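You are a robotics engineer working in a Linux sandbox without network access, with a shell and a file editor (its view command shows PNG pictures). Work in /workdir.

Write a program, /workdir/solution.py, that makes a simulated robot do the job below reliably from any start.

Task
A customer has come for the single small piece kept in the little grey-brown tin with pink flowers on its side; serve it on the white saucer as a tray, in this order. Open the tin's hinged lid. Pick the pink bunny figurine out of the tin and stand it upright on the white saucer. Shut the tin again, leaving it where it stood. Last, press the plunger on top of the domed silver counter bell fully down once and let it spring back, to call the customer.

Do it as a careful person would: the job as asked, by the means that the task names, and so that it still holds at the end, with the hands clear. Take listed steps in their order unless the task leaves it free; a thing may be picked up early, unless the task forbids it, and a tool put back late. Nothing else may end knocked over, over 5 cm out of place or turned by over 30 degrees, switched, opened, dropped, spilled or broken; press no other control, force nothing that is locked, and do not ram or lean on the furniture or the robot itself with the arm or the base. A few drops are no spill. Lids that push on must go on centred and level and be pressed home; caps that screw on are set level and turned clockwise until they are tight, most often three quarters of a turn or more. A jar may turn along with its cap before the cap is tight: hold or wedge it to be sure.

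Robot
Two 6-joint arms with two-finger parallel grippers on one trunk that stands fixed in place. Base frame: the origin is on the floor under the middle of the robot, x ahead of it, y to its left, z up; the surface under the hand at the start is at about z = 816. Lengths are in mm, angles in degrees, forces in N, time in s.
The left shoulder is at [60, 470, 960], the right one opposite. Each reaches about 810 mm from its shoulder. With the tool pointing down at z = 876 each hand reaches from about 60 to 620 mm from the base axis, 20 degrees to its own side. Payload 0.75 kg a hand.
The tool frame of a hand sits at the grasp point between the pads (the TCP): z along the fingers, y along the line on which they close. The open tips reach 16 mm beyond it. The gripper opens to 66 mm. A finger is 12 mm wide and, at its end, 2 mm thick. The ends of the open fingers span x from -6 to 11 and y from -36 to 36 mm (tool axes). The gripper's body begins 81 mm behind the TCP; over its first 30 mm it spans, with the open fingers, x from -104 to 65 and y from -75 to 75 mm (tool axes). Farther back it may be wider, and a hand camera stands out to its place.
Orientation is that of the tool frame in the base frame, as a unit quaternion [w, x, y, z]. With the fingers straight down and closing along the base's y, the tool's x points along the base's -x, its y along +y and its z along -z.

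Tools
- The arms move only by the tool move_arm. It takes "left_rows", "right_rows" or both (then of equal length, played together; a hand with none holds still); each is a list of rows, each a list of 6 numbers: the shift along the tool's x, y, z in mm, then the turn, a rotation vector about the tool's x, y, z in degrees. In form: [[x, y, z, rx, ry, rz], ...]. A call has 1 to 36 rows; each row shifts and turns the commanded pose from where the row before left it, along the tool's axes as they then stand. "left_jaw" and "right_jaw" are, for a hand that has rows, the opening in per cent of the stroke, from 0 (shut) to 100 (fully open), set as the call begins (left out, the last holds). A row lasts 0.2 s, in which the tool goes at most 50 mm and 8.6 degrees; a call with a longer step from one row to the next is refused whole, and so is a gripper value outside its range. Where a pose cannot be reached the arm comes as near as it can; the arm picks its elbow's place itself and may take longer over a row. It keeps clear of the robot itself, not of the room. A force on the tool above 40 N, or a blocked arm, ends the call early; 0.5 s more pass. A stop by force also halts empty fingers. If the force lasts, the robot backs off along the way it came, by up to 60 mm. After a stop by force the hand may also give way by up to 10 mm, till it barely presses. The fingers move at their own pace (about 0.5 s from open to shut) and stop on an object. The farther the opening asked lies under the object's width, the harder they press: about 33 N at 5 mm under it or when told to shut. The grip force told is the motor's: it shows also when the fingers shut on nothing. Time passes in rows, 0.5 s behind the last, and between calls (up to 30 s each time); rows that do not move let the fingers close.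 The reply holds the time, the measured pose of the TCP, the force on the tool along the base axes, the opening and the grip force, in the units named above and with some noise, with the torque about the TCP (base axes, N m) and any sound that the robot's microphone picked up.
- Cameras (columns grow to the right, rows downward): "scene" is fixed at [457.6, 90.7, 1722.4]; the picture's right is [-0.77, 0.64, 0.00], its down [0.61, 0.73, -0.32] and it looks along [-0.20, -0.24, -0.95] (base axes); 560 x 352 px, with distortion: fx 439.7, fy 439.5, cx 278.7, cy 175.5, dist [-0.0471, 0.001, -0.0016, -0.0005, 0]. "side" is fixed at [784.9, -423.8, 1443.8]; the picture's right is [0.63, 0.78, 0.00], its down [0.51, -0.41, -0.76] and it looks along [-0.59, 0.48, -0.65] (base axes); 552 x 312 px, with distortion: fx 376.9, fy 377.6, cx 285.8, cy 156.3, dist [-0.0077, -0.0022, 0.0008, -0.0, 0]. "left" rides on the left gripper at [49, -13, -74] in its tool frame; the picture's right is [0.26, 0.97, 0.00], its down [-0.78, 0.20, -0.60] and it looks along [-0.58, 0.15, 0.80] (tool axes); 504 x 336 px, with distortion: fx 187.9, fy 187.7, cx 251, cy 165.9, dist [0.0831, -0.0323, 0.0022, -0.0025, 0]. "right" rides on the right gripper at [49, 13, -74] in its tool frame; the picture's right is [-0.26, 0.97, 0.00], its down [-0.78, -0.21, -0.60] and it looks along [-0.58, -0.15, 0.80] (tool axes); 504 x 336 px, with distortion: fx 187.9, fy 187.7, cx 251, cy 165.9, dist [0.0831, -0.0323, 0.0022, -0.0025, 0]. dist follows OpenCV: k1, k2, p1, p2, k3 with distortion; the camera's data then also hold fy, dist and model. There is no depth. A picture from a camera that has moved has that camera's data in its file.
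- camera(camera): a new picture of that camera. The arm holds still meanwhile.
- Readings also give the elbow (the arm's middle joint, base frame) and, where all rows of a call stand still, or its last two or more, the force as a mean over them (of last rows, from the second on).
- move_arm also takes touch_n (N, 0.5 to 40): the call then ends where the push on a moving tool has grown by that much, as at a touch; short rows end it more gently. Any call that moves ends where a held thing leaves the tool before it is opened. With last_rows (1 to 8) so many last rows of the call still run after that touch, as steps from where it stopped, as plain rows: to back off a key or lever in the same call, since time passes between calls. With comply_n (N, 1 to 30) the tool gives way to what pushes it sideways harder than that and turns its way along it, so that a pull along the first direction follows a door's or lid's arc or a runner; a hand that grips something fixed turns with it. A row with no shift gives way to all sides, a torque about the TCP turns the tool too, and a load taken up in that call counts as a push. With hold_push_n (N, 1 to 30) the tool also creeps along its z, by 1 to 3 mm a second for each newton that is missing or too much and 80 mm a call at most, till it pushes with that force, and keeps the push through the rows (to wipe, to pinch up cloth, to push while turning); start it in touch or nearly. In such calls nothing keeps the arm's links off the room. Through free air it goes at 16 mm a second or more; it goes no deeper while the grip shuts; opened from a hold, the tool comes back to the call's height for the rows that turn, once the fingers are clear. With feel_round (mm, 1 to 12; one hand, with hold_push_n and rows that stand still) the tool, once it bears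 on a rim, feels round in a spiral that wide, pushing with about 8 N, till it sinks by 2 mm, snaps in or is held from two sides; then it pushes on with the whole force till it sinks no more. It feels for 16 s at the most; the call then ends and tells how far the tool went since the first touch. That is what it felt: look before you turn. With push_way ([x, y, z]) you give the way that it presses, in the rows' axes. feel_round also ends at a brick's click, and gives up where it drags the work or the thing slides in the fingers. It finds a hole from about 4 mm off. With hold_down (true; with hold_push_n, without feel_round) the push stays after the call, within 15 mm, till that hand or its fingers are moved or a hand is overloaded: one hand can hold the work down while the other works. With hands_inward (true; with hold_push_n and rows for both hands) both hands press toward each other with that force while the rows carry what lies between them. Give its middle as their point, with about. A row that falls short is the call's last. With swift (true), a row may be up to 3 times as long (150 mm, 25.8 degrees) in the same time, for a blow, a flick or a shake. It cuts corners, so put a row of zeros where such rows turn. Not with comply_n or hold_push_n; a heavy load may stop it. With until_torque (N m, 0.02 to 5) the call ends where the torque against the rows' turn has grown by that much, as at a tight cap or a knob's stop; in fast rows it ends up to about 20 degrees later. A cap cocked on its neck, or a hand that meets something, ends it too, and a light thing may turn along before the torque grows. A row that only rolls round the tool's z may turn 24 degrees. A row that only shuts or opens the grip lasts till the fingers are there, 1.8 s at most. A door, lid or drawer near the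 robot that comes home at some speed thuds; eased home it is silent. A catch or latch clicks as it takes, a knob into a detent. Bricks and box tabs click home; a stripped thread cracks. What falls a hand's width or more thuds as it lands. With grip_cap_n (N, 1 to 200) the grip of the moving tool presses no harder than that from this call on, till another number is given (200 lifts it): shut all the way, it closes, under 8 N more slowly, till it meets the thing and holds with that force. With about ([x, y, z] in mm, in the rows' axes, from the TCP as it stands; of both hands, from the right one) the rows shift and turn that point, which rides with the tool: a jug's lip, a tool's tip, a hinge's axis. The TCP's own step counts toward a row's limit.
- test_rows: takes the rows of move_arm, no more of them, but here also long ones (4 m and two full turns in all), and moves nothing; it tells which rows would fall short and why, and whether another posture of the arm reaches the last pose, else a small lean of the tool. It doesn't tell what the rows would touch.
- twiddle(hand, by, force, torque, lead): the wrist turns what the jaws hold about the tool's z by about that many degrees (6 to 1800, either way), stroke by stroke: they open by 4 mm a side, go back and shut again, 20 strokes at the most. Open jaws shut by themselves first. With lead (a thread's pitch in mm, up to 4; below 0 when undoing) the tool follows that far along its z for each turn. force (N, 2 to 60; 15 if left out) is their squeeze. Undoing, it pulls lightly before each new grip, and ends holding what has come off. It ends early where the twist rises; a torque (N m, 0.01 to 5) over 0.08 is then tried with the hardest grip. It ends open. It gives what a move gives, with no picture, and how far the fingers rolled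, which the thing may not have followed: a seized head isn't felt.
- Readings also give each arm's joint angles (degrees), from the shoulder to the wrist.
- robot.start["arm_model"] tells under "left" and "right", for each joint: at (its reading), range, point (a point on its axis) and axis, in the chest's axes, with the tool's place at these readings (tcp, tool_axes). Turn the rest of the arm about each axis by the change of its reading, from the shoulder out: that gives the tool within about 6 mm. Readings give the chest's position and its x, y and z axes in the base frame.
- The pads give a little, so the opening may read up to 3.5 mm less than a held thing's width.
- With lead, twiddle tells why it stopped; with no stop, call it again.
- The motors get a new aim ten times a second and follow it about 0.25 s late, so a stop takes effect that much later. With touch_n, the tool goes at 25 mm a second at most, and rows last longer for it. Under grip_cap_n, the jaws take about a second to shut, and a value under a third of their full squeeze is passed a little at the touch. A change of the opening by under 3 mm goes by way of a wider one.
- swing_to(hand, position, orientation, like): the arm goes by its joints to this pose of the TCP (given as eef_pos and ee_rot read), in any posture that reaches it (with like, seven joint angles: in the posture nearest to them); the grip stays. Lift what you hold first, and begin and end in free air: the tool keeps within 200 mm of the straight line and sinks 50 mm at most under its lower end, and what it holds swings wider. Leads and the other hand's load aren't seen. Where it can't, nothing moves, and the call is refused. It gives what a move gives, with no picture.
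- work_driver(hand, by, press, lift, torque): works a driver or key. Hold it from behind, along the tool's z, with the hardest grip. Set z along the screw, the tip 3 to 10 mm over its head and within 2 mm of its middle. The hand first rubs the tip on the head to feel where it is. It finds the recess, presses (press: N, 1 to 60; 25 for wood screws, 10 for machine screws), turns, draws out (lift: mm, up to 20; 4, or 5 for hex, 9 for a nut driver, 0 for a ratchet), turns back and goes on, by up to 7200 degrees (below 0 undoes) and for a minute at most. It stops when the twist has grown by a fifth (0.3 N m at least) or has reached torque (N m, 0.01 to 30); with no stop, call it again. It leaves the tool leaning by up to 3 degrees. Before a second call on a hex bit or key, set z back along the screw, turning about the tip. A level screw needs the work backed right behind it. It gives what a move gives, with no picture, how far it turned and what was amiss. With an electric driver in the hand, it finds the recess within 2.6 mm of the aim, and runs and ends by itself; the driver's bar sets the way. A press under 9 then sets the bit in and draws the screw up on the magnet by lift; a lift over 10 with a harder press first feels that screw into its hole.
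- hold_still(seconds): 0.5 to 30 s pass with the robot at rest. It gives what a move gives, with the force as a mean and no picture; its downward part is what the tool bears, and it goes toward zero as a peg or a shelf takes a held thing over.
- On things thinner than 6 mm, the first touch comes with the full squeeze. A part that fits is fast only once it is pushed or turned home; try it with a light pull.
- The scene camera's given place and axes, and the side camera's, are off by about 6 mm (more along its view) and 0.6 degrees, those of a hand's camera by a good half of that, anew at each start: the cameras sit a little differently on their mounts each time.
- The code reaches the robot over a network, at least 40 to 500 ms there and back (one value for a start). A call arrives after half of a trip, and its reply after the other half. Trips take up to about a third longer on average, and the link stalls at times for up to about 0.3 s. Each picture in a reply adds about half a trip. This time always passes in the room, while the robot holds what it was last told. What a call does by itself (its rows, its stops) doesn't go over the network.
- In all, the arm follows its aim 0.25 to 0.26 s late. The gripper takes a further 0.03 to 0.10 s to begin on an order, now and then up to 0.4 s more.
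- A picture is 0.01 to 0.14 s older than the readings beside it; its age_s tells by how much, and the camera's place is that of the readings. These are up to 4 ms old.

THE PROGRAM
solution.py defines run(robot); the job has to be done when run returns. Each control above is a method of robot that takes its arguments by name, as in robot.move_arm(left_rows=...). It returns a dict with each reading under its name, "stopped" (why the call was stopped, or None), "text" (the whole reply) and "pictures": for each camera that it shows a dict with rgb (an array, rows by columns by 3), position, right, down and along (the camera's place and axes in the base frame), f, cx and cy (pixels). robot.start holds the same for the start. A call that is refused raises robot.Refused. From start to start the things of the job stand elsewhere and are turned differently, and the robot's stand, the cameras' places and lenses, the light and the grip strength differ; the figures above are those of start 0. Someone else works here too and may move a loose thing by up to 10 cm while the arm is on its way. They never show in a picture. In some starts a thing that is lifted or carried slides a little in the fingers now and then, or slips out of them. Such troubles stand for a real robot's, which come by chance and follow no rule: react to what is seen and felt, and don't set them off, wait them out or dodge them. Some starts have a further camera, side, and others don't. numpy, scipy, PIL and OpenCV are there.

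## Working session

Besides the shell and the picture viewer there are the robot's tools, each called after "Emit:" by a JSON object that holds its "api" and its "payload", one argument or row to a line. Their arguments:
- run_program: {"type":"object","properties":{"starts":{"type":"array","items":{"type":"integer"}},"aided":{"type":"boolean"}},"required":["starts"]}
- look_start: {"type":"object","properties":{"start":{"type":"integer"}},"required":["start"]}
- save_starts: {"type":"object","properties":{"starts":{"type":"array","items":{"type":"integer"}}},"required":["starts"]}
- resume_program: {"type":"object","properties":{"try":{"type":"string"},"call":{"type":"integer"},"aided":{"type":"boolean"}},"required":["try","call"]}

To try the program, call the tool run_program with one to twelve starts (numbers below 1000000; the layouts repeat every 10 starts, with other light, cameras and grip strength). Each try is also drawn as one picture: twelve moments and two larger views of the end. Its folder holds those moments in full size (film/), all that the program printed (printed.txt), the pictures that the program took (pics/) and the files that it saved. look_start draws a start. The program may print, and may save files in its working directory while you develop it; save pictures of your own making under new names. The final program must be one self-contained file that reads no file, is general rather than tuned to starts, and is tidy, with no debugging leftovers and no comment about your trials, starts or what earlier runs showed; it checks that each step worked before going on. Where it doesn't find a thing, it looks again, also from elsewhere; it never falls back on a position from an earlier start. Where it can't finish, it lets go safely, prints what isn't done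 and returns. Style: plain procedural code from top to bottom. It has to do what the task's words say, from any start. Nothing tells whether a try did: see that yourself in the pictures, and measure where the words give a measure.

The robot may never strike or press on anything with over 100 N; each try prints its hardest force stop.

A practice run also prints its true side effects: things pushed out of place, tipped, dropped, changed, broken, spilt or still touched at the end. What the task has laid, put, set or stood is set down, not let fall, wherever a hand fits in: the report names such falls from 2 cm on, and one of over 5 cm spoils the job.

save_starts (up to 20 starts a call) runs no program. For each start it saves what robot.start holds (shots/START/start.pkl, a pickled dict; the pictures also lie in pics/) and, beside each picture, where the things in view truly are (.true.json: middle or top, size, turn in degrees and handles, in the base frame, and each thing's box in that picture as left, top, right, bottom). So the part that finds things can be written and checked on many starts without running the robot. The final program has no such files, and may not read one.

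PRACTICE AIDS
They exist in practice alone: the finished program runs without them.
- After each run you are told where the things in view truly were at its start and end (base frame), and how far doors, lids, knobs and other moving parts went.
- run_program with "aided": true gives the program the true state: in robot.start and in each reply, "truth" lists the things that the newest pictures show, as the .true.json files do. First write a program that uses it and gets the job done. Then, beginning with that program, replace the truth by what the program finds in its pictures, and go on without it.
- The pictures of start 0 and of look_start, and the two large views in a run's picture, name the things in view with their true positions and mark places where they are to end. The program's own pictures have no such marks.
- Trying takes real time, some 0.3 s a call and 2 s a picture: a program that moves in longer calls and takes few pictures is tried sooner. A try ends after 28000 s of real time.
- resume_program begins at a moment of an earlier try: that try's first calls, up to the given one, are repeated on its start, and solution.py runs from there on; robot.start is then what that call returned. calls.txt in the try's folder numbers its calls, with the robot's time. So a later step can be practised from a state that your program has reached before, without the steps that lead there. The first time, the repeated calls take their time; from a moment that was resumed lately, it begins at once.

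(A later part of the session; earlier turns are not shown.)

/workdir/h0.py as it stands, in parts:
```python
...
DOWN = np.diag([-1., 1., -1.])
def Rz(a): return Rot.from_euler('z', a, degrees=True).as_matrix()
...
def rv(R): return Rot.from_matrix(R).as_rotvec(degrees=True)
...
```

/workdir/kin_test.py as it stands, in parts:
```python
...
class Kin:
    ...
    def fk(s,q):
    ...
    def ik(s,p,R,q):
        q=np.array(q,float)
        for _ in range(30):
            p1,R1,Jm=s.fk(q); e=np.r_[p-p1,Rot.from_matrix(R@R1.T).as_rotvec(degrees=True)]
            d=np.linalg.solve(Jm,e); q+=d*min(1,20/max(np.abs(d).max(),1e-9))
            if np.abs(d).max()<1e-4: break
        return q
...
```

Emit:
{"api": "run_program", "payload": {
  "starts": [0,1,2,3,4,5,6,7,8,9,11,12],
  "aided": true
}}

```text
start 0: the program ran to its end; ended at 85 s after 52 calls; force stops 0; side effects: none; picture: runs/006_start0/film.png
truly, at the start (base frame, mm): floral tin lid middle [420.0, -50.0, 884.0], turned to -0.0 degrees (shut 0.0, open 100.0); saucer middle [326.0, -228.0, 826.0], turned 171.0 degrees; bell plunger middle [380.0, 120.0, 873.0], slid to -0.0 (shut 0.0, open 6.0); counter bell middle [380.0, 120.0, 839.0], turned -90.0 degrees; floral tin middle [419.0, -50.0, 846.0], turned -90.0 degrees; rubber price stamp middle [540.0, -190.0, 855.0], turned -90.0 degrees; pad of price tickets middle [555.0, -300.0, 821.0], turned -90.0 degrees; ink pad middle [544.0, -445.0, 823.0], turned -90.0 degrees; tag drawer middle [397.0, 42.0, 706.0], slid to 0.0 (shut 0.0, open 340.0); piggy bank middle [618.0, 104.0, 874.0], turned -70.0 degrees; dip dish middle [580.0, -70.0, 831.0], turned -90.0 degrees; ball of wrapping paper middle [680.0, -184.0,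 830.0]; ink pad lid middle [616.0, -445.0, 819.0], turned to 180.0 degrees (shut 0.0, open 180.0)
truly, at the end (base frame, mm): floral tin lid middle [420.0, -50.0, 884.0], turned to -0.0 degrees (shut 0.0, open 100.0); saucer middle [326.0, -228.0, 826.0], turned 171.0 degrees; bell plunger middle [380.0, 120.0, 873.0], slid to -0.0 (shut 0.0, open 6.0); ink pad middle [544.0, -445.0, 823.0], turned -90.0 degrees; cloth drawer middle [397.0, -562.0, 706.0], slid to 0.0 (shut 0.0, open 340.0); sponge middle [560.0, -570.0, 832.0]; pad of price tickets middle [555.0, -300.0, 821.0], turned -90.0 degrees; ink pad lid middle [616.0, -445.0, 819.0], turned to 180.0 degrees (shut 0.0, open 180.0); counter bell middle [380.0, 120.0, 839.0], turned -90.0 degrees
truly, parts that move: floral tin lid turns from 0 (shut) to 100 (open) degrees: -0 at the start, -0 to -0 on the way, -0 at the end; bell plunger slides from 0 (shut) to 6 (open) mm: -0 at the start, -0 to -0 on the way, -0 at the end; tag drawer slides from 0 (shut) to 340 (open) mm: 0 at the start, 0 to 0 on the way, 0 at the end; ink pad lid turns from 0 (shut) to 180 (open) degrees: 180 at the start, 180 to 180 on the way, 180 at the end; cloth drawer slides from 0 (shut) to 340 (open) mm: 0 at the start, 0 to 0 on the way, 0 at the end; kitchen scale tare button slides from 0 (shut) to 2 (open) mm: -0 at the start, -0 to -0 on the way, -0 at the end

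start 1: the program ran to its end; ended at 68 s after 52 calls; force stops 0; side effects: none; picture: runs/006_start1/film.png
truly, at the start (base frame, mm): floral tin lid middle [470.0, 50.0, 884.0], turned to -0.0 degrees (shut 0.0, open 100.0); saucer middle [409.0, -228.0, 826.0], turned -4.0 degrees; bell plunger middle [430.0, 220.0, 873.0], slid to -0.0 (shut 0.0, open 6.0); counter bell middle [430.0, 220.0, 839.0], turned -90.0 degrees; floral tin middle [469.0, 50.0, 846.0], turned -90.0 degrees; rubber price stamp middle [590.0, -90.0, 855.0], turned -90.0 degrees; tag drawer middle [447.0, 142.0, 706.0], slid to 0.0 (shut 0.0, open 340.0); piggy bank middle [668.0, 204.0, 874.0], turned -70.0 degrees; pad of price tickets middle [605.0, -200.0, 821.0], turned -90.0 degrees; dip dish middle [630.0, 30.0, 831.0], turned -90.0 degrees; ink pad middle [594.0, -345.0, 823.0], turned -90.0 degrees; coin middle [735.0, 80.0, 817.0], turned -90.0 degrees
truly, at the end (base frame, mm): floral tin lid middle [470.0, 50.0, 884.0], turned to -0.0 degrees (shut 0.0, open 100.0); saucer middle [409.0, -228.0, 826.0], turned -4.0 degrees; bell plunger middle [430.0, 220.0, 873.0], slid to -0.0 (shut 0.0, open 6.0); counter bell middle [430.0, 220.0, 839.0], turned -90.0 degrees; cloth drawer middle [447.0, -462.0, 706.0], slid to 0.0 (shut 0.0, open 340.0); sponge middle [610.0, -470.0, 832.0]; ink pad middle [594.0, -345.0, 823.0], turned -90.0 degrees
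truly, parts that move: floral tin lid turns from 0 (shut) to 100 (open) degrees: -0 at the start, -0 to -0 on the way, -0 at the end; bell plunger slides from 0 (shut) to 6 (open) mm: -0 at the start, -0 to -0 on the way, -0 at the end; tag drawer slides from 0 (shut) to 340 (open) mm: 0 at the start, 0 to 0 on the way, 0 at the end; cloth drawer slides from 0 (shut) to 340 (open) mm: 0 at the start, 0 to 0 on the way, 0 at the end; ink pad lid turns from 0 (shut) to 180 (open) degrees: 180 at the start, 180 to 180 on the way, 180 at the end; kitchen scale tare button slides from 0 (shut) to 2 (open) mm: -0 at the start, -0 to -0 on the way, -0 at the end

start 2: the program ran to its end; ended at 76 s after 52 calls; force stops 0; side effects: none; picture: runs/006_start2/film.png
truly, at the start (base frame, mm): floral tin lid middle [420.0, -50.0, 884.0], turned to -0.0 degrees (shut 0.0, open 100.0); saucer middle [337.0, -232.0, 826.0], turned 149.0 degrees; bell plunger middle [380.0, 120.0, 873.0], slid to -0.0 (shut 0.0, open 6.0); floral tin middle [419.0, -50.0, 846.0], turned -90.0 degrees; rubber price stamp middle [540.0, -190.0, 855.0], turned -90.0 degrees; counter bell middle [380.0, 120.0, 839.0], turned -90.0 degrees; pad of price tickets middle [555.0, -300.0, 821.0], turned -90.0 degrees; dip dish middle [580.0, -70.0, 831.0], turned -90.0 degrees; ink pad middle [544.0, -445.0, 823.0], turned -90.0 degrees; ball of wrapping paper middle [680.0, -184.0, 830.0]; tag drawer middle [397.0, 42.0, 706.0], slid to 0.0 (shut 0.0, open 340.0); coin middle [672.0, -85.0, 817.0], turned 50.0 degrees; piggy bank middle [618.0, 104.0, 874.0], turned -70.0 degrees; ink pad lid middle [616.0, -445.0, 819.0], turned to 180.0 degrees (shut 0.0, open 180.0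); coin middle [700.0, -55.0, 817.0], turned -20.0 degrees; coin middle [685.0, -20.0, 817.0], turned -90.0 degrees
truly, at the end (base frame, mm): floral tin lid middle [420.0, -50.0, 884.0], turned to -0.0 degrees (shut 0.0, open 100.0); saucer middle [337.0, -232.0, 826.0], turned 149.0 degrees; bell plunger middle [380.0, 120.0, 873.0], slid to -0.0 (shut 0.0, open 6.0); ink pad middle [544.0, -445.0, 823.0], turned -90.0 degrees; cloth drawer middle [397.0, -562.0, 706.0], slid to 0.0 (shut 0.0, open 340.0); sponge middle [560.0, -570.0, 832.0]; pad of price tickets middle [555.0, -300.0, 821.0], turned -90.0 degrees; ink pad lid middle [616.0, -445.0, 819.0], turned to 180.0 degrees (shut 0.0, open 180.0); counter bell middle [380.0, 120.0, 839.0], turned -90.0 degrees
truly, parts that move: floral tin lid turns from 0 (shut) to 100 (open) degrees: -0 at the start, -0 to -0 on the way, -0 at the end; bell plunger slides from 0 (shut) to 6 (open) mm: -0 at the start, -0 to -0 on the way, -0 at the end; tag drawer slides from 0 (shut) to 340 (open) mm: 0 at the start, 0 to 0 on the way, 0 at the end; ink pad lid turns from 0 (shut) to 180 (open) degrees: 180 at the start, 180 to 180 on the way, 180 at the end; cloth drawer slides from 0 (shut) to 340 (open) mm: 0 at the start, 0 to 0 on the way, 0 at the end; kitchen scale tare button slides from 0 (shut) to 2 (open) mm: -0 at the start, -0 to -0 on the way, -0 at the end

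start 3: the program ran to its end; ended at 78 s after 52 calls; force stops 0; side effects: none; picture: runs/006_start3/film.png
truly, at the start (base frame, mm): floral tin lid middle [420.0, 0.0, 884.0], turned to -0.0 degrees (shut 0.0, open 100.0); saucer middle [367.0, -286.0, 826.0], turned 123.0 degrees; bell plunger middle [380.0, 170.0, 873.0], slid to -0.0 (shut 0.0, open 6.0); floral tin middle [419.0, 0.0, 846.0], turned -90.0 degrees; rubber price stamp middle [540.0, -140.0, 855.0], turned -90.0 degrees; counter bell middle [380.0, 170.0, 839.0], turned -90.0 degrees; pad of price tickets middle [555.0, -250.0, 821.0], turned -90.0 degrees; dip dish middle [580.0, -20.0, 831.0], turned -90.0 degrees; ink pad middle [544.0, -395.0, 823.0], turned -90.0 degrees; tag drawer middle [397.0, 92.0, 706.0], slid to 0.0 (shut 0.0, open 340.0); ball of wrapping paper middle [680.0, -134.0, 830.0]; piggy bank middle [618.0, 154.0, 874.0], turned -70.0 degrees; coin middle [672.0, -35.0, 817.0], turned 50.0 degrees; ink pad lid middle [616.0, -395.0, 819.0], turned to 180.0 degrees (shut 0.0, open 180.0)
truly, at the end (base frame, mm): floral tin lid middle [420.0, 0.0, 884.0], turned to -0.0 degrees (shut 0.0, open 100.0); saucer middle [367.0, -286.0, 826.0], turned 123.0 degrees; bell plunger middle [380.0, 170.0, 873.0], slid to -0.0 (shut 0.0, open 6.0); sponge middle [560.0, -520.0, 832.0]; cloth drawer middle [397.0, -512.0, 706.0], slid to 0.0 (shut 0.0, open 340.0); ink pad middle [544.0, -395.0, 823.0], turned -90.0 degrees; counter bell middle [380.0, 170.0, 839.0], turned -90.0 degrees; ink pad lid middle [616.0, -395.0, 819.0], turned to 180.0 degrees (shut 0.0, open 180.0); pad of price tickets middle [555.0, -250.0, 821.0], turned -90.0 degrees
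truly, parts that move: floral tin lid turns from 0 (shut) to 100 (open) degrees: -0 at the start, -0 to -0 on the way, -0 at the end; bell plunger slides from 0 (shut) to 6 (open) mm: -0 at the start, -0 to -0 on the way, -0 at the end; tag drawer slides from 0 (shut) to 340 (open) mm: 0 at the start, 0 to 0 on the way, 0 at the end; ink pad lid turns from 0 (shut) to 180 (open) degrees: 180 at the start, 180 to 180 on the way, 180 at the end; cloth drawer slides from 0 (shut) to 340 (open) mm: 0 at the start, 0 to 0 on the way, 0 at the end; cash box catch turns from 0 (shut) to 90 (open) degrees: 0 at the start, 0 to 0 on the way, 0 at the end; cash box lid turns from 0 (shut) to 100 (open) degrees: -0 at the start, -0 to -0 on the way, -0 at the end; kitchen scale tare button slides from 0 (shut) to 2 (open) mm: -0 at the start, -0 to -0 on the way, -0 at the end

start 4: the program ran to its end; ended at 74 s after 52 calls; force stops 0; side effects: none; picture: runs/006_start4/film.png
truly, at the start (base frame, mm): floral tin lid middle [420.0, -50.0, 884.0], turned to -0.0 degrees (shut 0.0, open 100.0); saucer middle [369.0, -224.0, 826.0], turned 152.0 degrees; bell plunger middle [380.0, 120.0, 873.0], slid to -0.0 (shut 0.0, open 6.0); counter bell middle [380.0, 120.0, 839.0], turned -90.0 degrees; floral tin middle [419.0, -50.0, 846.0], turned -90.0 degrees; piggy bank middle [618.0, 104.0, 874.0], turned -70.0 degrees; tag drawer middle [397.0, 42.0, 706.0], slid to 0.0 (shut 0.0, open 340.0); dip dish middle [580.0, -70.0, 831.0], turned -90.0 degrees; rubber price stamp middle [540.0, -190.0, 855.0], turned -90.0 degrees; coin middle [685.0, -20.0, 817.0], turned -90.0 degrees; coin middle [672.0, -85.0, 817.0], turned 50.0 degrees; pad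 of price tickets middle [555.0, -300.0, 821.0], turned -90.0 degrees; coin middle [700.0, -55.0, 817.0], turned -20.0 degrees
truly, at the end (base frame, mm): floral tin lid middle [420.0, -50.0, 884.0], turned to -0.0 degrees (shut 0.0, open 100.0); saucer middle [369.0, -224.0, 826.0], turned 152.0 degrees; bell plunger middle [380.0, 120.0, 873.0], slid to -0.0 (shut 0.0, open 6.0); ink pad middle [544.0, -445.0, 823.0], turned -90.0 degrees; cloth drawer middle [397.0, -562.0, 706.0], slid to 0.0 (shut 0.0, open 340.0); sponge middle [560.0, -570.0, 832.0]; pad of price tickets middle [555.0, -300.0, 821.0], turned -90.0 degrees; ink pad lid middle [616.0, -445.0, 819.0], turned to 180.0 degrees (shut 0.0, open 180.0); counter bell middle [380.0, 120.0, 839.0], turned -90.0 degrees
truly, parts that move: floral tin lid turns from 0 (shut) to 100 (open) degrees: -0 at the start, -0 to -0 on the way, -0 at the end; bell plunger slides from 0 (shut) to 6 (open) mm: -0 at the start, -0 to -0 on the way, -0 at the end; tag drawer slides from 0 (shut) to 340 (open) mm: 0 at the start, 0 to 0 on the way, 0 at the end; cloth drawer slides from 0 (shut) to 340 (open) mm: 0 at the start, 0 to 0 on the way, 0 at the end; ink pad lid turns from 0 (shut) to 180 (open) degrees: 180 at the start, 180 to 180 on the way, 180 at the end; kitchen scale tare button slides from 0 (shut) to 2 (open) mm: -0 at the start, -0 to -0 on the way, -0 at the end

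start 5: the program ran to its end; ended at 69 s after 52 calls; force stops 0; side effects: none; picture: runs/006_start5/film.png
truly, at the start (base frame, mm): floral tin lid middle [470.0, 0.0, 884.0], turned to -0.0 degrees (shut 0.0, open 100.0); saucer middle [418.0, -221.0, 826.0], turned 168.0 degrees; bell plunger middle [430.0, 170.0, 873.0], slid to -0.0 (shut 0.0, open 6.0); floral tin middle [469.0, 0.0, 846.0], turned -90.0 degrees; counter bell middle [430.0, 170.0, 839.0], turned -90.0 degrees; rubber price stamp middle [590.0, -140.0, 855.0], turned -90.0 degrees; pad of price tickets middle [605.0, -250.0, 821.0], turned -90.0 degrees; dip dish middle [630.0, -20.0, 831.0], turned -90.0 degrees; piggy bank middle [668.0, 154.0, 874.0], turned -70.0 degrees; tag drawer middle [447.0, 92.0, 706.0], slid to 0.0 (shut 0.0, open 340.0); ink pad middle [594.0, -395.0, 823.0], turned -90.0 degrees; ball of wrapping paper middle [730.0, -134.0, 830.0]
truly, at the end (base frame, mm): floral tin lid middle [470.0, 0.0, 884.0], turned to -0.0 degrees (shut 0.0, open 100.0); saucer middle [418.0, -221.0, 826.0], turned 168.0 degrees; bell plunger middle [430.0, 170.0, 873.0], slid to -0.0 (shut 0.0, open 6.0); cloth drawer middle [447.0, -512.0, 706.0], slid to 0.0 (shut 0.0, open 340.0); counter bell middle [430.0, 170.0, 839.0], turned -90.0 degrees; sponge middle [610.0, -520.0, 832.0]; ink pad middle [594.0, -395.0, 823.0], turned -90.0 degrees
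truly, parts that move: floral tin lid turns from 0 (shut) to 100 (open) degrees: -0 at the start, -0 to -0 on the way, -0 at the end; bell plunger slides from 0 (shut) to 6 (open) mm: -0 at the start, -0 to -0 on the way, -0 at the end; tag drawer slides from 0 (shut) to 340 (open) mm: 0 at the start, 0 to 0 on the way, 0 at the end; cloth drawer slides from 0 (shut) to 340 (open) mm: 0 at the start, 0 to 0 on the way, 0 at the end; ink pad lid turns from 0 (shut) to 180 (open) degrees: 180 at the start, 180 to 180 on the way, 180 at the end; kitchen scale tare button slides from 0 (shut) to 2 (open) mm: -0 at the start, -0 to -0 on the way, -0 at the end

start 6: the program ran to its end; ended at 70 s after 52 calls; force stops 0; side effects: none; picture: runs/006_start6/film.png
truly, at the start (base frame, mm): floral tin lid middle [420.0, 50.0, 884.0], turned to -0.0 degrees (shut 0.0, open 100.0); saucer middle [388.0, -282.0, 826.0], turned 58.0 degrees; bell plunger middle [380.0, 220.0, 873.0], slid to -0.0 (shut 0.0, open 6.0); counter bell middle [380.0, 220.0, 839.0], turned -90.0 degrees; floral tin middle [419.0, 50.0, 846.0], turned -90.0 degrees; piggy bank middle [618.0, 204.0, 874.0], turned -70.0 degrees; rubber price stamp middle [540.0, -90.0, 855.0], turned -90.0 degrees; tag drawer middle [397.0, 142.0, 706.0], slid to 0.0 (shut 0.0, open 340.0); dip dish middle [580.0, 30.0, 831.0], turned -90.0 degrees; pad of price tickets middle [555.0, -200.0, 821.0], turned -90.0 degrees; coin middle [685.0, 80.0, 817.0], turned -90.0 degrees; ink pad middle [544.0, -345.0, 823.0], turned -90.0 degrees; coin middle [672.0, 15.0, 817.0], turned 50.0 degrees
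truly, at the end (base frame, mm): floral tin lid middle [420.0, 50.0, 884.0], turned to -0.0 degrees (shut 0.0, open 100.0); saucer middle [388.0, -282.0, 826.0], turned 58.0 degrees; bell plunger middle [380.0, 220.0, 873.0], slid to -0.0 (shut 0.0, open 6.0); counter bell middle [380.0, 220.0, 839.0], turned -90.0 degrees; sponge middle [560.0, -470.0, 832.0]; cloth drawer middle [397.0, -462.0, 706.0], slid to 0.0 (shut 0.0, open 340.0); ink pad middle [544.0, -345.0, 823.0], turned -90.0 degrees; cash box lid middle [608.0, -670.0, 888.0], turned to -0.0 degrees (shut 0.0, open 100.0); ink pad lid middle [616.0, -345.0, 819.0], turned to 180.0 degrees (shut 0.0, open 180.0)
truly, parts that move: floral tin lid turns from 0 (shut) to 100 (open) degrees: -0 at the start, -0 to -0 on the way, -0 at the end; bell plunger slides from 0 (shut) to 6 (open) mm: -0 at the start, -0 to -0 on the way, -0 at the end; tag drawer slides from 0 (shut) to 340 (open) mm: 0 at the start, 0 to 0 on the way, 0 at the end; cloth drawer slides from 0 (shut) to 340 (open) mm: 0 at the start, 0 to 0 on the way, 0 at the end; cash box lid turns from 0 (shut) to 100 (open) degrees: -0 at the start, -0 to -0 on the way, -0 at the end; ink pad lid turns from 0 (shut) to 180 (open) degrees: 180 at the start, 180 to 180 on the way, 180 at the end; kitchen scale tare button slides from 0 (shut) to 2 (open) mm: -0 at the start, -0 to -0 on the way, -0 at the end; cash box catch turns from 0 (shut) to 90 (open) degrees: 0 at the start, 0 to 0 on the way, 0 at the end

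start 7: the program ran to its end; ended at 70 s after 52 calls; force stops 0; side effects: none; picture: runs/006_start7/film.png
truly, at the start (base frame, mm): floral tin lid middle [520.0, 50.0, 884.0], turned to -0.0 degrees (shut 0.0, open 100.0); saucer middle [424.0, -185.0, 826.0], turned -2.0 degrees; bell plunger middle [480.0, 220.0, 873.0], slid to -0.0 (shut 0.0, open 6.0); floral tin middle [519.0, 50.0, 846.0], turned -90.0 degrees; counter bell middle [480.0, 220.0, 839.0], turned -90.0 degrees; rubber price stamp middle [640.0, -90.0, 855.0], turned -90.0 degrees; pad of price tickets middle [655.0, -200.0, 821.0], turned -90.0 degrees; dip dish middle [680.0, 30.0, 831.0], turned -90.0 degrees; ink pad middle [644.0, -345.0, 823.0], turned -90.0 degrees; tag drawer middle [497.0, 142.0, 706.0], slid to 0.0 (shut 0.0, open 340.0)
truly, at the end (base frame, mm): floral tin lid middle [520.0, 50.0, 884.0], turned to -0.0 degrees (shut 0.0, open 100.0); saucer middle [424.0, -185.0, 826.0], turned -2.0 degrees; bell plunger middle [480.0, 220.0, 873.0], slid to -0.0 (shut 0.0, open 6.0); counter bell middle [480.0, 220.0, 839.0], turned -90.0 degrees; cloth drawer middle [497.0, -462.0, 706.0], slid to 0.0 (shut 0.0, open 340.0)
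truly, parts that move: floral tin lid turns from 0 (shut) to 100 (open) degrees: -0 at the start, -0 to -0 on the way, -0 at the end; bell plunger slides from 0 (shut) to 6 (open) mm: -0 at the start, -0 to -0 on the way, -0 at the end; tag drawer slides from 0 (shut) to 340 (open) mm: 0 at the start, 0 to 0 on the way, 0 at the end; cloth drawer slides from 0 (shut) to 340 (open) mm: 0 at the start, 0 to 0 on the way, 0 at the end; ink pad lid turns from 0 (shut) to 180 (open) degrees: 180 at the start, 180 to 180 on the way, 180 at the end; kitchen scale tare button slides from 0 (shut) to 2 (open) mm: -0 at the start, -0 to -0 on the way, -0 at the end

start 8: the program ran to its end; ended at 68 s after 52 calls; force stops 0; side effects: none; picture: runs/006_start8/film.png
truly, at the start (base frame, mm): floral tin lid middle [420.0, 0.0, 884.0], turned to -0.0 degrees (shut 0.0, open 100.0); saucer middle [330.0, -213.0, 826.0], turned -127.0 degrees; bell plunger middle [380.0, 170.0, 873.0], slid to -0.0 (shut 0.0, open 6.0); floral tin middle [419.0, 0.0, 846.0], turned -90.0 degrees; counter bell middle [380.0, 170.0, 839.0], turned -90.0 degrees; rubber price stamp middle [540.0, -140.0, 855.0], turned -90.0 degrees; pad of price tickets middle [555.0, -250.0, 821.0], turned -90.0 degrees; dip dish middle [580.0, -20.0, 831.0], turned -90.0 degrees; ink pad middle [544.0, -395.0, 823.0], turned -90.0 degrees; tag drawer middle [397.0, 92.0, 706.0], slid to 0.0 (shut 0.0, open 340.0); piggy bank middle [618.0, 154.0, 874.0], turned -70.0 degrees; ball of wrapping paper middle [680.0, -134.0, 830.0]; coin middle [672.0, -35.0, 817.0], turned 50.0 degrees; ink pad lid middle [616.0, -395.0, 819.0], turned to 180.0 degrees (shut 0.0, open 180.0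)
truly, at the end (base frame, mm): floral tin lid middle [420.0, 0.0, 884.0], turned to -0.0 degrees (shut 0.0, open 100.0); saucer middle [330.0, -213.0, 826.0], turned -127.0 degrees; bell plunger middle [380.0, 170.0, 873.0], slid to -0.0 (shut 0.0, open 6.0); sponge middle [560.0, -520.0, 832.0]; ink pad middle [544.0, -395.0, 823.0], turned -90.0 degrees; cloth drawer middle [397.0, -512.0, 706.0], slid to 0.0 (shut 0.0, open 340.0); counter bell middle [380.0, 170.0, 839.0], turned -90.0 degrees; ink pad lid middle [616.0, -395.0, 819.0], turned to 180.0 degrees (shut 0.0, open 180.0); pad of price tickets middle [555.0, -250.0, 821.0], turned -90.0 degrees
truly, parts that move: floral tin lid turns from 0 (shut) to 100 (open) degrees: -0 at the start, -0 to -0 on the way, -0 at the end; bell plunger slides from 0 (shut) to 6 (open) mm: -0 at the start, -0 to -0 on the way, -0 at the end; tag drawer slides from 0 (shut) to 340 (open) mm: 0 at the start, 0 to 0 on the way, 0 at the end; ink pad lid turns from 0 (shut) to 180 (open) degrees: 180 at the start, 180 to 180 on the way, 180 at the end; cloth drawer slides from 0 (shut) to 340 (open) mm: 0 at the start, 0 to 0 on the way, 0 at the end; cash box lid turns from 0 (shut) to 100 (open) degrees: -0 at the start, -0 to -0 on the way, -0 at the end; kitchen scale tare button slides from 0 (shut) to 2 (open) mm: -0 at the start, -0 to -0 on the way, -0 at the end

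start 9: the program ran to its end; ended at 74 s after 52 calls; force stops 0; side effects: none; picture: runs/006_start9/film.png
truly, at the start (base frame, mm): floral tin lid middle [470.0, 0.0, 884.0], turned to -0.0 degrees (shut 0.0, open 100.0); saucer middle [421.0, -254.0, 826.0], turned 13.0 degrees; bell plunger middle [430.0, 170.0, 873.0], slid to -0.0 (shut 0.0, open 6.0); counter bell middle [430.0, 170.0, 839.0], turned -90.0 degrees; floral tin middle [469.0, 0.0, 846.0], turned -90.0 degrees; rubber price stamp middle [590.0, -140.0, 855.0], turned -90.0 degrees; pad of price tickets middle [605.0, -250.0, 821.0], turned -90.0 degrees; ink pad middle [594.0, -395.0, 823.0], turned -90.0 degrees; dip dish middle [630.0, -20.0, 831.0], turned -90.0 degrees; tag drawer middle [447.0, 92.0, 706.0], slid to 0.0 (shut 0.0, open 340.0); ink pad lid middle [666.0, -395.0, 819.0], turned to 180.0 degrees (shut 0.0, open 180.0); ball of wrapping paper middle [730.0, -134.0, 830.0]; piggy bank middle [668.0, 154.0, 874.0], turned -70.0 degrees; coin middle [722.0, -35.0, 817.0], turned 50.0 degrees; sponge middle [610.0, -520.0, 832.0]
truly, at the end (base frame, mm): floral tin lid middle [470.0, 0.0, 884.0], turned to -0.0 degrees (shut 0.0, open 100.0); saucer middle [421.0, -254.0, 826.0], turned 13.0 degrees; bell plunger middle [430.0, 170.0, 873.0], slid to -0.0 (shut 0.0, open 6.0); cloth drawer middle [447.0, -512.0, 706.0], slid to 0.0 (shut 0.0, open 340.0); counter bell middle [430.0, 170.0, 839.0], turned -90.0 degrees; ink pad middle [594.0, -395.0, 823.0], turned -90.0 degrees; sponge middle [610.0, -520.0, 832.0]
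truly, parts that move: floral tin lid turns from 0 (shut) to 100 (open) degrees: -0 at the start, -0 to -0 on the way, -0 at the end; bell plunger slides from 0 (shut) to 6 (open) mm: -0 at the start, -0 to -0 on the way, -0 at the end; tag drawer slides from 0 (shut) to 340 (open) mm: 0 at the start, 0 to 0 on the way, 0 at the end; ink pad lid turns from 0 (shut) to 180 (open) degrees: 180 at the start, 180 to 180 on the way, 180 at the end; cloth drawer slides from 0 (shut) to 340 (open) mm: 0 at the start, 0 to 0 on the way, 0 at the end; kitchen scale tare button slides from 0 (shut) to 2 (open) mm: -0 at the start, -0 to -0 on the way, -0 at the end

start 11: the program ran to its end; ended at 78 s after 52 calls; force stops 0; side effects: none; picture: runs/006_start11/film.png
truly, at the start (base frame, mm): floral tin lid middle [470.0, 50.0, 884.0], turned to -0.0 degrees (shut 0.0, open 100.0); saucer middle [409.0, -228.0, 826.0], turned -4.0 degrees; bell plunger middle [430.0, 220.0, 873.0], slid to -0.0 (shut 0.0, open 6.0); counter bell middle [430.0, 220.0, 839.0], turned -90.0 degrees; floral tin middle [469.0, 50.0, 846.0], turned -90.0 degrees; rubber price stamp middle [590.0, -90.0, 855.0], turned -90.0 degrees; tag drawer middle [447.0, 142.0, 706.0], slid to 0.0 (shut 0.0, open 340.0); piggy bank middle [669.0, 204.0, 874.0], turned -70.0 degrees; pad of price tickets middle [605.0, -200.0, 821.0], turned -90.0 degrees; dip dish middle [630.0, 30.0, 831.0], turned -90.0 degrees; ink pad middle [594.0, -345.0, 823.0], turned -90.0 degrees; ball of wrapping paper middle [730.0, -84.0, 830.0]; coin middle [735.0, 80.0, 817.0], turned -90.0 degrees
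truly, at the end (base frame, mm): floral tin lid middle [470.0, 50.0, 884.0], turned to -0.0 degrees (shut 0.0, open 100.0); saucer middle [409.0, -228.0, 826.0], turned -4.0 degrees; bell plunger middle [430.0, 220.0, 873.0], slid to -0.0 (shut 0.0, open 6.0); counter bell middle [430.0, 220.0, 839.0], turned -90.0 degrees; cloth drawer middle [447.0, -462.0, 706.0], slid to 0.0 (shut 0.0, open 340.0); sponge middle [610.0, -470.0, 832.0]; ink pad middle [594.0, -345.0, 823.0], turned -90.0 degrees
truly, parts that move: floral tin lid turns from 0 (shut) to 100 (open) degrees: -0 at the start, -0 to -0 on the way, -0 at the end; bell plunger slides from 0 (shut) to 6 (open) mm: -0 at the start, -0 to -0 on the way, -0 at the end; tag drawer slides from 0 (shut) to 340 (open) mm: 0 at the start, 0 to 0 on the way, 0 at the end; cloth drawer slides from 0 (shut) to 340 (open) mm: 0 at the start, 0 to 0 on the way, 0 at the end; ink pad lid turns from 0 (shut) to 180 (open) degrees: 180 at the start, 180 to 180 on the way, 180 at the end; kitchen scale tare button slides from 0 (shut) to 2 (open) mm: -0 at the start, -0 to -0 on the way, -0 at the end

start 12: the program ran to its end; ended at 81 s after 52 calls; force stops 0; side effects: none; picture: runs/006_start12/film.png
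truly, at the start (base frame, mm): floral tin lid middle [420.0, -50.0, 884.0], turned to -0.0 degrees (shut 0.0, open 100.0); saucer middle [337.0, -232.0, 826.0], turned 149.0 degrees; bell plunger middle [380.0, 120.0, 873.0], slid to -0.0 (shut 0.0, open 6.0); counter bell middle [380.0, 120.0, 839.0], turned -90.0 degrees; floral tin middle [419.0, -50.0, 846.0], turned -90.0 degrees; rubber price stamp middle [540.0, -190.0, 855.0], turned -90.0 degrees; tag drawer middle [397.0, 42.0, 706.0], slid to 0.0 (shut 0.0, open 340.0); pad of price tickets middle [555.0, -300.0, 821.0], turned -90.0 degrees; piggy bank middle [618.0, 104.0, 874.0], turned -70.0 degrees; dip dish middle [580.0, -70.0, 831.0], turned -90.0 degrees
truly, at the end (base frame, mm): floral tin lid middle [420.0, -50.0, 884.0], turned to -0.0 degrees (shut 0.0, open 100.0); saucer middle [337.0, -232.0, 826.0], turned 149.0 degrees; bell plunger middle [380.0, 120.0, 873.0], slid to -0.0 (shut 0.0, open 6.0); ink pad middle [544.0, -445.0, 823.0], turned -90.0 degrees; sponge middle [560.0, -570.0, 832.0]; cloth drawer middle [397.0, -562.0, 706.0], slid to 0.0 (shut 0.0, open 340.0); pad of price tickets middle [555.0, -300.0, 821.0], turned -90.0 degrees; ink pad lid middle [616.0, -445.0, 819.0], turned to 180.0 degrees (shut 0.0, open 180.0); counter bell middle [380.0, 120.0, 839.0], turned -90.0 degrees
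truly, parts that move: floral tin lid turns from 0 (shut) to 100 (open) degrees: -0 at the start, -0 to -0 on the way, -0 at the end; bell plunger slides from 0 (shut) to 6 (open) mm: -0 at the start, -0 to -0 on the way, -0 at the end; tag drawer slides from 0 (shut) to 340 (open) mm: 0 at the start, 0 to 0 on the way, 0 at the end; cloth drawer slides from 0 (shut) to 340 (open) mm: 0 at the start, 0 to 0 on the way, 0 at the end; ink pad lid turns from 0 (shut) to 180 (open) degrees: 180 at the start, 180 to 180 on the way, 180 at the end; kitchen scale tare button slides from 0 (shut) to 2 (open) mm: -0 at the start, -0 to -0 on the way, -0 at the end
```

```bash
cd /workdir; cat runs/006_start*/printed.txt | head; cat > play.py <<'E'
from kin_test import *
import matplotlib
E
python3 - <<'E'
from kin_test import *
allr=[]
for s in [0,1,2,3,4,5,6,7,8,9,11,12]:
    st,log=pickle.load(open(f'runs/006_start{s}/log.pkl','rb'))
    for h in ('right','left'):
        k=Kin(st,h); q=k.at.copy(); rows=[]
        for e in log:
            if e[0]!='move' or e[1]!=h: continue
            (p0,R0),(p1,R1),r=e[2:]
            qm=np.array(r[h+'_joint angles'])[J]
            qc=k.ik(p1,R1,qm)
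            v=Rot.from_matrix(R0.T@R1).as_rotvec()
            if np.linalg.norm(p1-p0)<1e-6: continue
            qb=k.ik(p0+(p1-p0)*.9,R0@Rot.from_rotvec(v*.9).as_matrix(),qm)
            qa=k.ik(p0+(p1-p0)*.6,R0@Rot.from_rotvec(v*.6).as_matrix(),qm)
            d=np.where(((qc-qa)*(qc-qb)>0)&(np.abs(qc-qa)>2),np.sign(qc-qa),0)
            rows.append(np.r_[qc-qm,d])
        A=np.array(rows)
        out=[]
        for j in range(6):
            a=A[A[:,6+j]>0,j]; b=A[A[:,6+j]<0,j]
            out.append('%5.2f(%.2f) %5.2f(%.2f)'%(a.mean() if len(a) else np.nan,a.std() if len(a) else 0,b.mean() if len(b) else np.nan,b.std() if len(b) else 0))
        print('%2d'%s,h[0],' | '.join(out))
        if s==1 and h=='right': print(A)
E
```

```text
 0 r  0.24(0.14) -0.06(0.27) |  0.37(0.25) -0.82(0.49) |  0.14(0.42) -0.51(0.49) |  0.03(0.00)  0.06(0.12) |  0.36(0.26) -0.52(0.21) |  0.12(0.09) -0.04(0.28)
 0 l  0.17(0.17)  0.78(0.53) |  0.76(0.12) -0.82(0.60) | -0.13(0.25) -0.76(0.59) | -0.58(0.00) -0.30(0.12) |  0.38(0.31) -0.13(0.00) |  0.26(0.06)  0.84(0.35)
 1 r -0.02(0.00)  0.75(0.62) |  0.87(0.24) -0.88(0.33) |  0.09(0.36) -0.80(0.28) | -0.12(0.00)  0.11(0.21) |  0.25(0.16) -0.20(0.00) | -0.07(0.08)  0.70(0.58)
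[[ 1.39 -0.39 -0.3  -0.8   0.42  1.35 -1.   -1.    1.    0.    1.   -1.  ]
 [-0.02  0.64 -0.8   0.32  0.22 -0.16  1.    1.   -1.   -1.    0.    1.  ]
 [ 0.01  1.12 -1.33  0.37 -0.1  -0.16  0.    1.   -1.    0.    0.    0.  ]
 [-0.09  0.63 -0.52 -0.12  0.09 -0.06 -1.    1.   -1.    1.    1.   -1.  ]
 [ 0.11  0.78 -0.64 -0.11 -0.4   0.05  0.    1.   -1.    0.    0.    0.  ]
 [-0.29 -1.41 -0.59 -0.25  0.52  0.07  0.   -1.    0.    0.    1.    0.  ]
 [-0.17 -0.79 -0.   -0.09  0.16  0.01  0.   -1.    1.   -1.    1.    1.  ]
 [-0.28  1.2  -0.13 -0.18 -0.2   0.04  0.    1.    0.    0.   -1.    0.  ]
 [ 0.23 -1.01 -0.69 -0.21  0.15 -0.2   0.   -1.   -1.    0.    1.    0.  ]
 [ 0.95 -0.78  0.56 -1.3   0.15  0.81 -1.   -1.    1.    0.    1.   -1.  ]]
 1 l  0.13(0.14)  0.06(0.38) |  0.53(0.15) -0.98(0.58) |  0.10(0.35) -0.55(0.31) | -0.12(0.00) -0.09(0.10) |  0.33(0.24) -0.08(0.38) |  0.18(0.22)  0.21(0.37)
 2 r  0.04(0.10)  0.33(0.45) |  0.66(0.18) -0.56(0.35) |  0.05(0.09) -0.74(0.48) |  0.02(0.00)  0.47(0.22) |  0.32(0.24) -0.23(0.43) | -0.22(0.17)  0.30(0.61)
 2 l  0.11(0.12)  0.47(0.46) |  0.75(0.12) -1.12(0.25) | -0.05(0.25) -0.70(0.40) | -0.09(0.00) -0.05(0.17) |  0.53(0.28) -0.44(0.00) |  0.14(0.25)  0.49(0.58)
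 3 r -0.11(0.00)  0.34(0.39) |  0.54(0.14) -0.81(0.49) |  0.56(0.02) -0.55(0.39) | -0.37(0.00) -0.71(0.35) |  0.26(0.29) -0.49(0.34) |  0.26(0.11)  0.36(0.32)
 3 l  0.09(0.22)  0.47(0.40) |  0.47(0.26) -0.95(0.66) |  0.01(0.40) -0.50(0.67) |  0.24(0.00)  0.07(0.24) |  0.19(0.41) -0.07(0.21) | -0.19(0.34)  0.37(0.47)
 4 r  0.12(0.05)  0.57(0.59) |  0.76(0.24) -0.68(0.47) | -0.11(0.00) -0.85(0.19) | -0.59(0.00) -0.35(0.15) |  0.28(0.14) -0.15(0.26) |  0.02(0.02)  0.86(0.16)
 4 l  0.01(0.02)  0.72(0.59) |  0.97(0.17) -0.64(0.48) | -0.13(0.30) -1.05(0.19) | -0.20(0.00)  0.16(0.03) |  0.45(0.19)  0.29(0.00) |  0.01(0.10)  0.74(0.54)
 5 r  0.06(0.07)  0.39(0.42) |  0.65(0.16) -0.86(0.45) |  0.15(0.23) -0.61(0.35) | -0.29(0.00) -0.11(0.00) |  0.19(0.19) -0.31(0.07) | -0.03(0.11)  0.45(0.41)
 5 l  0.10(0.04)  0.57(0.48) |  0.55(0.05) -0.73(0.90) | -0.20(0.25) -0.65(0.22) |  0.01(0.00) -0.04(0.03) |  0.29(0.28) -0.37(0.10) |  0.05(0.02)  0.55(0.57)
 6 r  0.20(0.00)  0.32(0.56) |  0.48(0.25) -0.95(0.59) | -0.01(0.01) -0.67(0.37) | -0.21(0.00) -0.56(0.54) |  0.17(0.11)  0.23(0.00) | -0.05(0.04)  0.52(0.39)
 6 l  0.14(0.01)  0.33(0.37) |  0.60(0.29) -0.53(0.48) | -0.13(0.05) -0.57(0.27) |  0.14(0.00)  0.09(0.29) |  0.17(0.06) -0.47(0.22) |  0.03(0.20)  0.17(0.46)
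 7 r  0.07(0.07)  0.64(0.56) |  0.73(0.37) -1.04(0.59) |  0.11(0.24) -0.71(0.58) | -0.07(0.00) -0.09(0.01) |  0.33(0.19) -0.05(0.00) |  0.09(0.04)  0.61(0.40)
 7 l  0.10(0.16)  0.79(0.68) |  0.26(0.35) -1.14(0.60) |  0.46(0.35) -0.78(0.47) | -0.48(0.00) -0.55(0.23) |  0.29(0.33) -0.02(0.00) |  0.22(0.39)  0.85(0.63)
 8 r  0.10(0.07)  0.58(0.52) |  0.76(0.08) -0.95(0.54) |  0.31(0.08) -0.73(0.10) | -0.07(0.00) -0.03(0.04) |  0.15(0.29) -0.22(0.19) | -0.11(0.25)  0.47(0.63)
 8 l  0.18(0.02)  0.80(0.58) |  0.79(0.23) -0.78(0.65) | -0.14(0.05) -0.81(0.12) | -0.36(0.00) -0.22(0.15) |  0.12(0.28)  0.18(0.24) |  0.23(0.10)  0.70(0.44)
 9 r  0.04(0.00)  0.36(0.12) |  0.51(0.17) -1.09(0.57) |  0.26(0.19) -0.39(0.33) | -0.22(0.00) -0.32(0.41) |  0.21(0.18) -0.11(0.11) |  0.33(0.17)  0.39(0.11)
 9 l  0.09(0.04)  0.50(0.48) |  0.59(0.20) -0.74(0.44) | -0.39(0.20) -0.41(0.24) | -0.30(0.00) -0.49(0.02) |  0.38(0.29) -0.01(0.05) |  0.26(0.07)  0.48(0.54)
11 r  0.10(0.00)  0.64(0.53) |  0.70(0.20) -0.83(0.62) | -0.22(0.28) -0.48(0.23) | -0.43(0.00) -0.10(0.21) |  0.32(0.21) -0.11(0.00) | -0.11(0.13)  0.74(0.25)
11 l -0.02(0.01)  0.09(0.24) |  0.52(0.10) -0.90(0.65) | -0.14(0.05) -0.47(0.21) | -0.01(0.00)  0.09(0.19) |  0.29(0.22) -0.35(0.02) | -0.20(0.17)  0.09(0.22)
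12 r -0.02(0.13)  0.14(0.37) |  0.56(0.09) -0.99(0.28) |  0.34(0.24) -0.45(0.17) | -0.08(0.00)  0.27(0.01) |  0.32(0.14) -0.23(0.19) | -0.39(0.10)  0.23(0.24)
12 l  0.19(0.07)  0.91(0.61) |  1.03(0.17) -0.97(0.42) | -0.20(0.10) -0.90(0.30) | -0.41(0.00) -0.05(0.17) |  0.47(0.31) -0.11(0.00) |  0.02(0.31)  0.97(0.46)
```

```bash
cd /workdir; cat h0.py > solution.py; sed -n '/^J=/,/^if __name__/p' kin_test.py | sed '$d' >> solution.py; cat >> solution.py <<'E'

def lean(theta, az, yaw=0):
    a = np.radians(az)
    return Rot.from_rotvec(np.array([np.sin(a), -np.cos(a), 0])*theta, degrees=True).as_matrix() @ Rz(yaw) @ DOWN

def run(robot):
    st = robot.start; log = []
    for h, s in (('right', 1), ('left', -1)):
        k = Kin(st, h); qc = k.at.copy(); cur = [qc]
        def goq(q, n=1, still=0, tag=None):
            rows = []; q0 = cur[0]; p0, R0, _ = k.fk(q0)
            for i in range(1, n+1):
                p, R, _ = k.fk(q0+(q-q0)*i/n)
                rows.append(list(R0.T @ (p-p0)) + list(rv(R0.T @ R))); p0, R0 = p, R
            r = robot.move_arm(**{h+'_rows': rows + [[0]*6]*still}); cur[0] = q
            r.pop('truth', None)
            log.append((h, tag, q, r))
        q0 = k.ik(np.array([420, -s*170, 990.]), lean(25, s*20), qc)
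        goq(q0, 14, 3)
        for j in range(6):
            for a in (3, 2.6, 2.2, 1.8, 1.4, 1, 0, -1, -3, -2.6, -2.2, -1.8, -1.4, -1, 0):
                q = q0.copy(); q[j] += a
                goq(q, max(1, int(abs(q[j]-cur[0][j])/0.4)), 0, j)
        goq(k.ik(np.array([280, -s*400, 1050.]), DOWN, q0), 14, 0)
    pickle.dump((st, log), open('log.pkl', 'wb'))
E
```

```text
(no output)
```

Emit:
{"api": "run_program", "payload": {
  "starts": [1,4,13],
  "aided": true
}}

```text
start 1: the program ran to its end; ended at 192 s after 184 calls; force stops 0; side effects: none; picture: runs/007_start1/film.png
truly, at the start (base frame, mm): floral tin lid middle [470.0, 50.0, 884.0], turned to -0.0 degrees (shut 0.0, open 100.0); saucer middle [409.0, -228.0, 826.0], turned -4.0 degrees; bell plunger middle [430.0, 220.0, 873.0], slid to -0.0 (shut 0.0, open 6.0); counter bell middle [430.0, 220.0, 839.0], turned -90.0 degrees; floral tin middle [469.0, 50.0, 846.0], turned -90.0 degrees; rubber price stamp middle [590.0, -90.0, 855.0], turned -90.0 degrees; tag drawer middle [447.0, 142.0, 706.0], slid to 0.0 (shut 0.0, open 340.0); piggy bank middle [668.0, 204.0, 874.0], turned -70.0 degrees; pad of price tickets middle [605.0, -200.0, 821.0], turned -90.0 degrees; dip dish middle [630.0, 30.0, 831.0], turned -90.0 degrees; ink pad middle [594.0, -345.0, 823.0], turned -90.0 degrees; coin middle [735.0, 80.0, 817.0], turned -90.0 degrees
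truly, at the end (base frame, mm): floral tin lid middle [470.0, 50.0, 884.0], turned to -0.0 degrees (shut 0.0, open 100.0); saucer middle [409.0, -228.0, 826.0], turned -4.0 degrees; bell plunger middle [430.0, 220.0, 873.0], slid to -0.0 (shut 0.0, open 6.0); counter bell middle [430.0, 220.0, 839.0], turned -90.0 degrees; cloth drawer middle [447.0, -462.0, 706.0], slid to 0.0 (shut 0.0, open 340.0); ink pad middle [594.0, -345.0, 823.0], turned -90.0 degrees; sponge middle [610.0, -470.0, 832.0]; pad of price tickets middle [605.0, -200.0, 821.0], turned -90.0 degrees; floral tin middle [469.0, 50.0, 846.0], turned -90.0 degrees
truly, parts that move: floral tin lid turns from 0 (shut) to 100 (open) degrees: -0 at the start, -0 to -0 on the way, -0 at the end; bell plunger slides from 0 (shut) to 6 (open) mm: -0 at the start, -0 to -0 on the way, -0 at the end; tag drawer slides from 0 (shut) to 340 (open) mm: 0 at the start, 0 to 0 on the way, 0 at the end; ink pad lid turns from 0 (shut) to 180 (open) degrees: 180 at the start, 180 to 180 on the way, 180 at the end; kitchen scale tare button slides from 0 (shut) to 2 (open) mm: -0 at the start, -0 to -0 on the way, -0 at the end; cloth drawer slides from 0 (shut) to 340 (open) mm: 0 at the start, 0 to 0 on the way, 0 at the end

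start 4: the program ran to its end; ended at 209 s after 184 calls; force stops 0; side effects: none; picture: runs/007_start4/film.png
truly, at the start (base frame, mm): floral tin lid middle [420.0, -50.0, 884.0], turned to -0.0 degrees (shut 0.0, open 100.0); saucer middle [369.0, -224.0, 826.0], turned 152.0 degrees; bell plunger middle [380.0, 120.0, 873.0], slid to -0.0 (shut 0.0, open 6.0); counter bell middle [380.0, 120.0, 839.0], turned -90.0 degrees; floral tin middle [419.0, -50.0, 846.0], turned -90.0 degrees; piggy bank middle [618.0, 104.0, 874.0], turned -70.0 degrees; tag drawer middle [397.0, 42.0, 706.0], slid to 0.0 (shut 0.0, open 340.0); dip dish middle [580.0, -70.0, 831.0], turned -90.0 degrees; rubber price stamp middle [540.0, -190.0, 855.0], turned -90.0 degrees; coin middle [685.0, -20.0, 817.0], turned -90.0 degrees; coin middle [672.0, -85.0, 817.0], turned 50.0 degrees; pad of price tickets middle [555.0, -300.0, 821.0], turned -90.0 degrees; coin middle [700.0, -55.0, 817.0], turned -20.0 degrees
truly, at the end (base frame, mm): floral tin lid middle [420.0, -50.0, 884.0], turned to -0.0 degrees (shut 0.0, open 100.0); saucer middle [369.0, -224.0, 826.0], turned 152.0 degrees; bell plunger middle [380.0, 120.0, 873.0], slid to -0.0 (shut 0.0, open 6.0); ink pad middle [544.0, -445.0, 823.0], turned -90.0 degrees; counter bell middle [380.0, 120.0, 839.0], turned -90.0 degrees; pad of price tickets middle [555.0, -300.0, 821.0], turned -90.0 degrees; sponge middle [560.0, -570.0, 832.0]; rubber price stamp middle [540.0, -190.0, 855.0], turned -90.0 degrees; cloth drawer middle [397.0, -562.0, 706.0], slid to 0.0 (shut 0.0, open 340.0); ink pad lid middle [616.0, -445.0, 819.0], turned to 180.0 degrees (shut 0.0, open 180.0); floral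 tin middle [419.0, -50.0, 846.0], turned -90.0 degrees
truly, parts that move: floral tin lid turns from 0 (shut) to 100 (open) degrees: -0 at the start, -0 to -0 on the way, -0 at the end; bell plunger slides from 0 (shut) to 6 (open) mm: -0 at the start, -0 to -0 on the way, -0 at the end; tag drawer slides from 0 (shut) to 340 (open) mm: 0 at the start, 0 to 0 on the way, 0 at the end; ink pad lid turns from 0 (shut) to 180 (open) degrees: 180 at the start, 180 to 180 on the way, 180 at the end; cloth drawer slides from 0 (shut) to 340 (open) mm: 0 at the start, 0 to 0 on the way, 0 at the end

start 13: the program ran to its end; ended at 209 s after 184 calls; force stops 0; side effects: none; picture: runs/007_start13/film.png
truly, at the start (base frame, mm): floral tin lid middle [420.0, 0.0, 884.0], turned to -0.0 degrees (shut 0.0, open 100.0); saucer middle [367.0, -286.0, 826.0], turned 123.0 degrees; bell plunger middle [380.0, 170.0, 873.0], slid to -0.0 (shut 0.0, open 6.0); counter bell middle [380.0, 170.0, 839.0], turned -90.0 degrees; floral tin middle [419.0, 0.0, 846.0], turned -90.0 degrees; rubber price stamp middle [540.0, -140.0, 855.0], turned -90.0 degrees; pad of price tickets middle [555.0, -250.0, 821.0], turned -90.0 degrees; dip dish middle [580.0, -20.0, 831.0], turned -90.0 degrees; tag drawer middle [397.0, 92.0, 706.0], slid to 0.0 (shut 0.0, open 340.0); ink pad middle [544.0, -395.0, 823.0], turned -90.0 degrees; piggy bank middle [618.0, 154.0, 874.0], turned -70.0 degrees; ball of wrapping paper middle [680.0, -134.0, 830.0]; coin middle [672.0, -35.0, 817.0], turned 50.0 degrees; ink pad lid middle [616.0, -395.0, 819.0], turned to 180.0 degrees (shut 0.0, open 180.0)
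truly, at the end (base frame, mm): floral tin lid middle [420.0, 0.0, 884.0], turned to -0.0 degrees (shut 0.0, open 100.0); saucer middle [367.0, -286.0, 826.0], turned 123.0 degrees; bell plunger middle [380.0, 170.0, 873.0], slid to -0.0 (shut 0.0, open 6.0); counter bell middle [380.0, 170.0, 839.0], turned -90.0 degrees; ink pad middle [544.0, -395.0, 823.0], turned -90.0 degrees; sponge middle [560.0, -520.0, 832.0]; cloth drawer middle [397.0, -512.0, 706.0], slid to 0.0 (shut 0.0, open 340.0); pad of price tickets middle [555.0, -250.0, 821.0], turned -90.0 degrees; ink pad lid middle [616.0, -395.0, 819.0], turned to 180.0 degrees (shut 0.0, open 180.0); rubber price stamp middle [540.0, -140.0, 855.0], turned -90.0 degrees; piggy bank middle [618.0, 154.0, 874.0], turned -70.0 degrees
truly, parts that move: floral tin lid turns from 0 (shut) to 100 (open) degrees: -0 at the start, -0 to -0 on the way, -0 at the end; bell plunger slides from 0 (shut) to 6 (open) mm: -0 at the start, -0 to -0 on the way, -0 at the end; tag drawer slides from 0 (shut) to 340 (open) mm: 0 at the start, 0 to 0 on the way, 0 at the end; ink pad lid turns from 0 (shut) to 180 (open) degrees: 180 at the start, 180 to 180 on the way, 180 at the end; kitchen scale tare button slides from 0 (shut) to 2 (open) mm: -0 at the start, -0 to -0 on the way, -0 at the end; cloth drawer slides from 0 (shut) to 340 (open) mm: 0 at the start, 0 to 0 on the way, 0 at the end
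```

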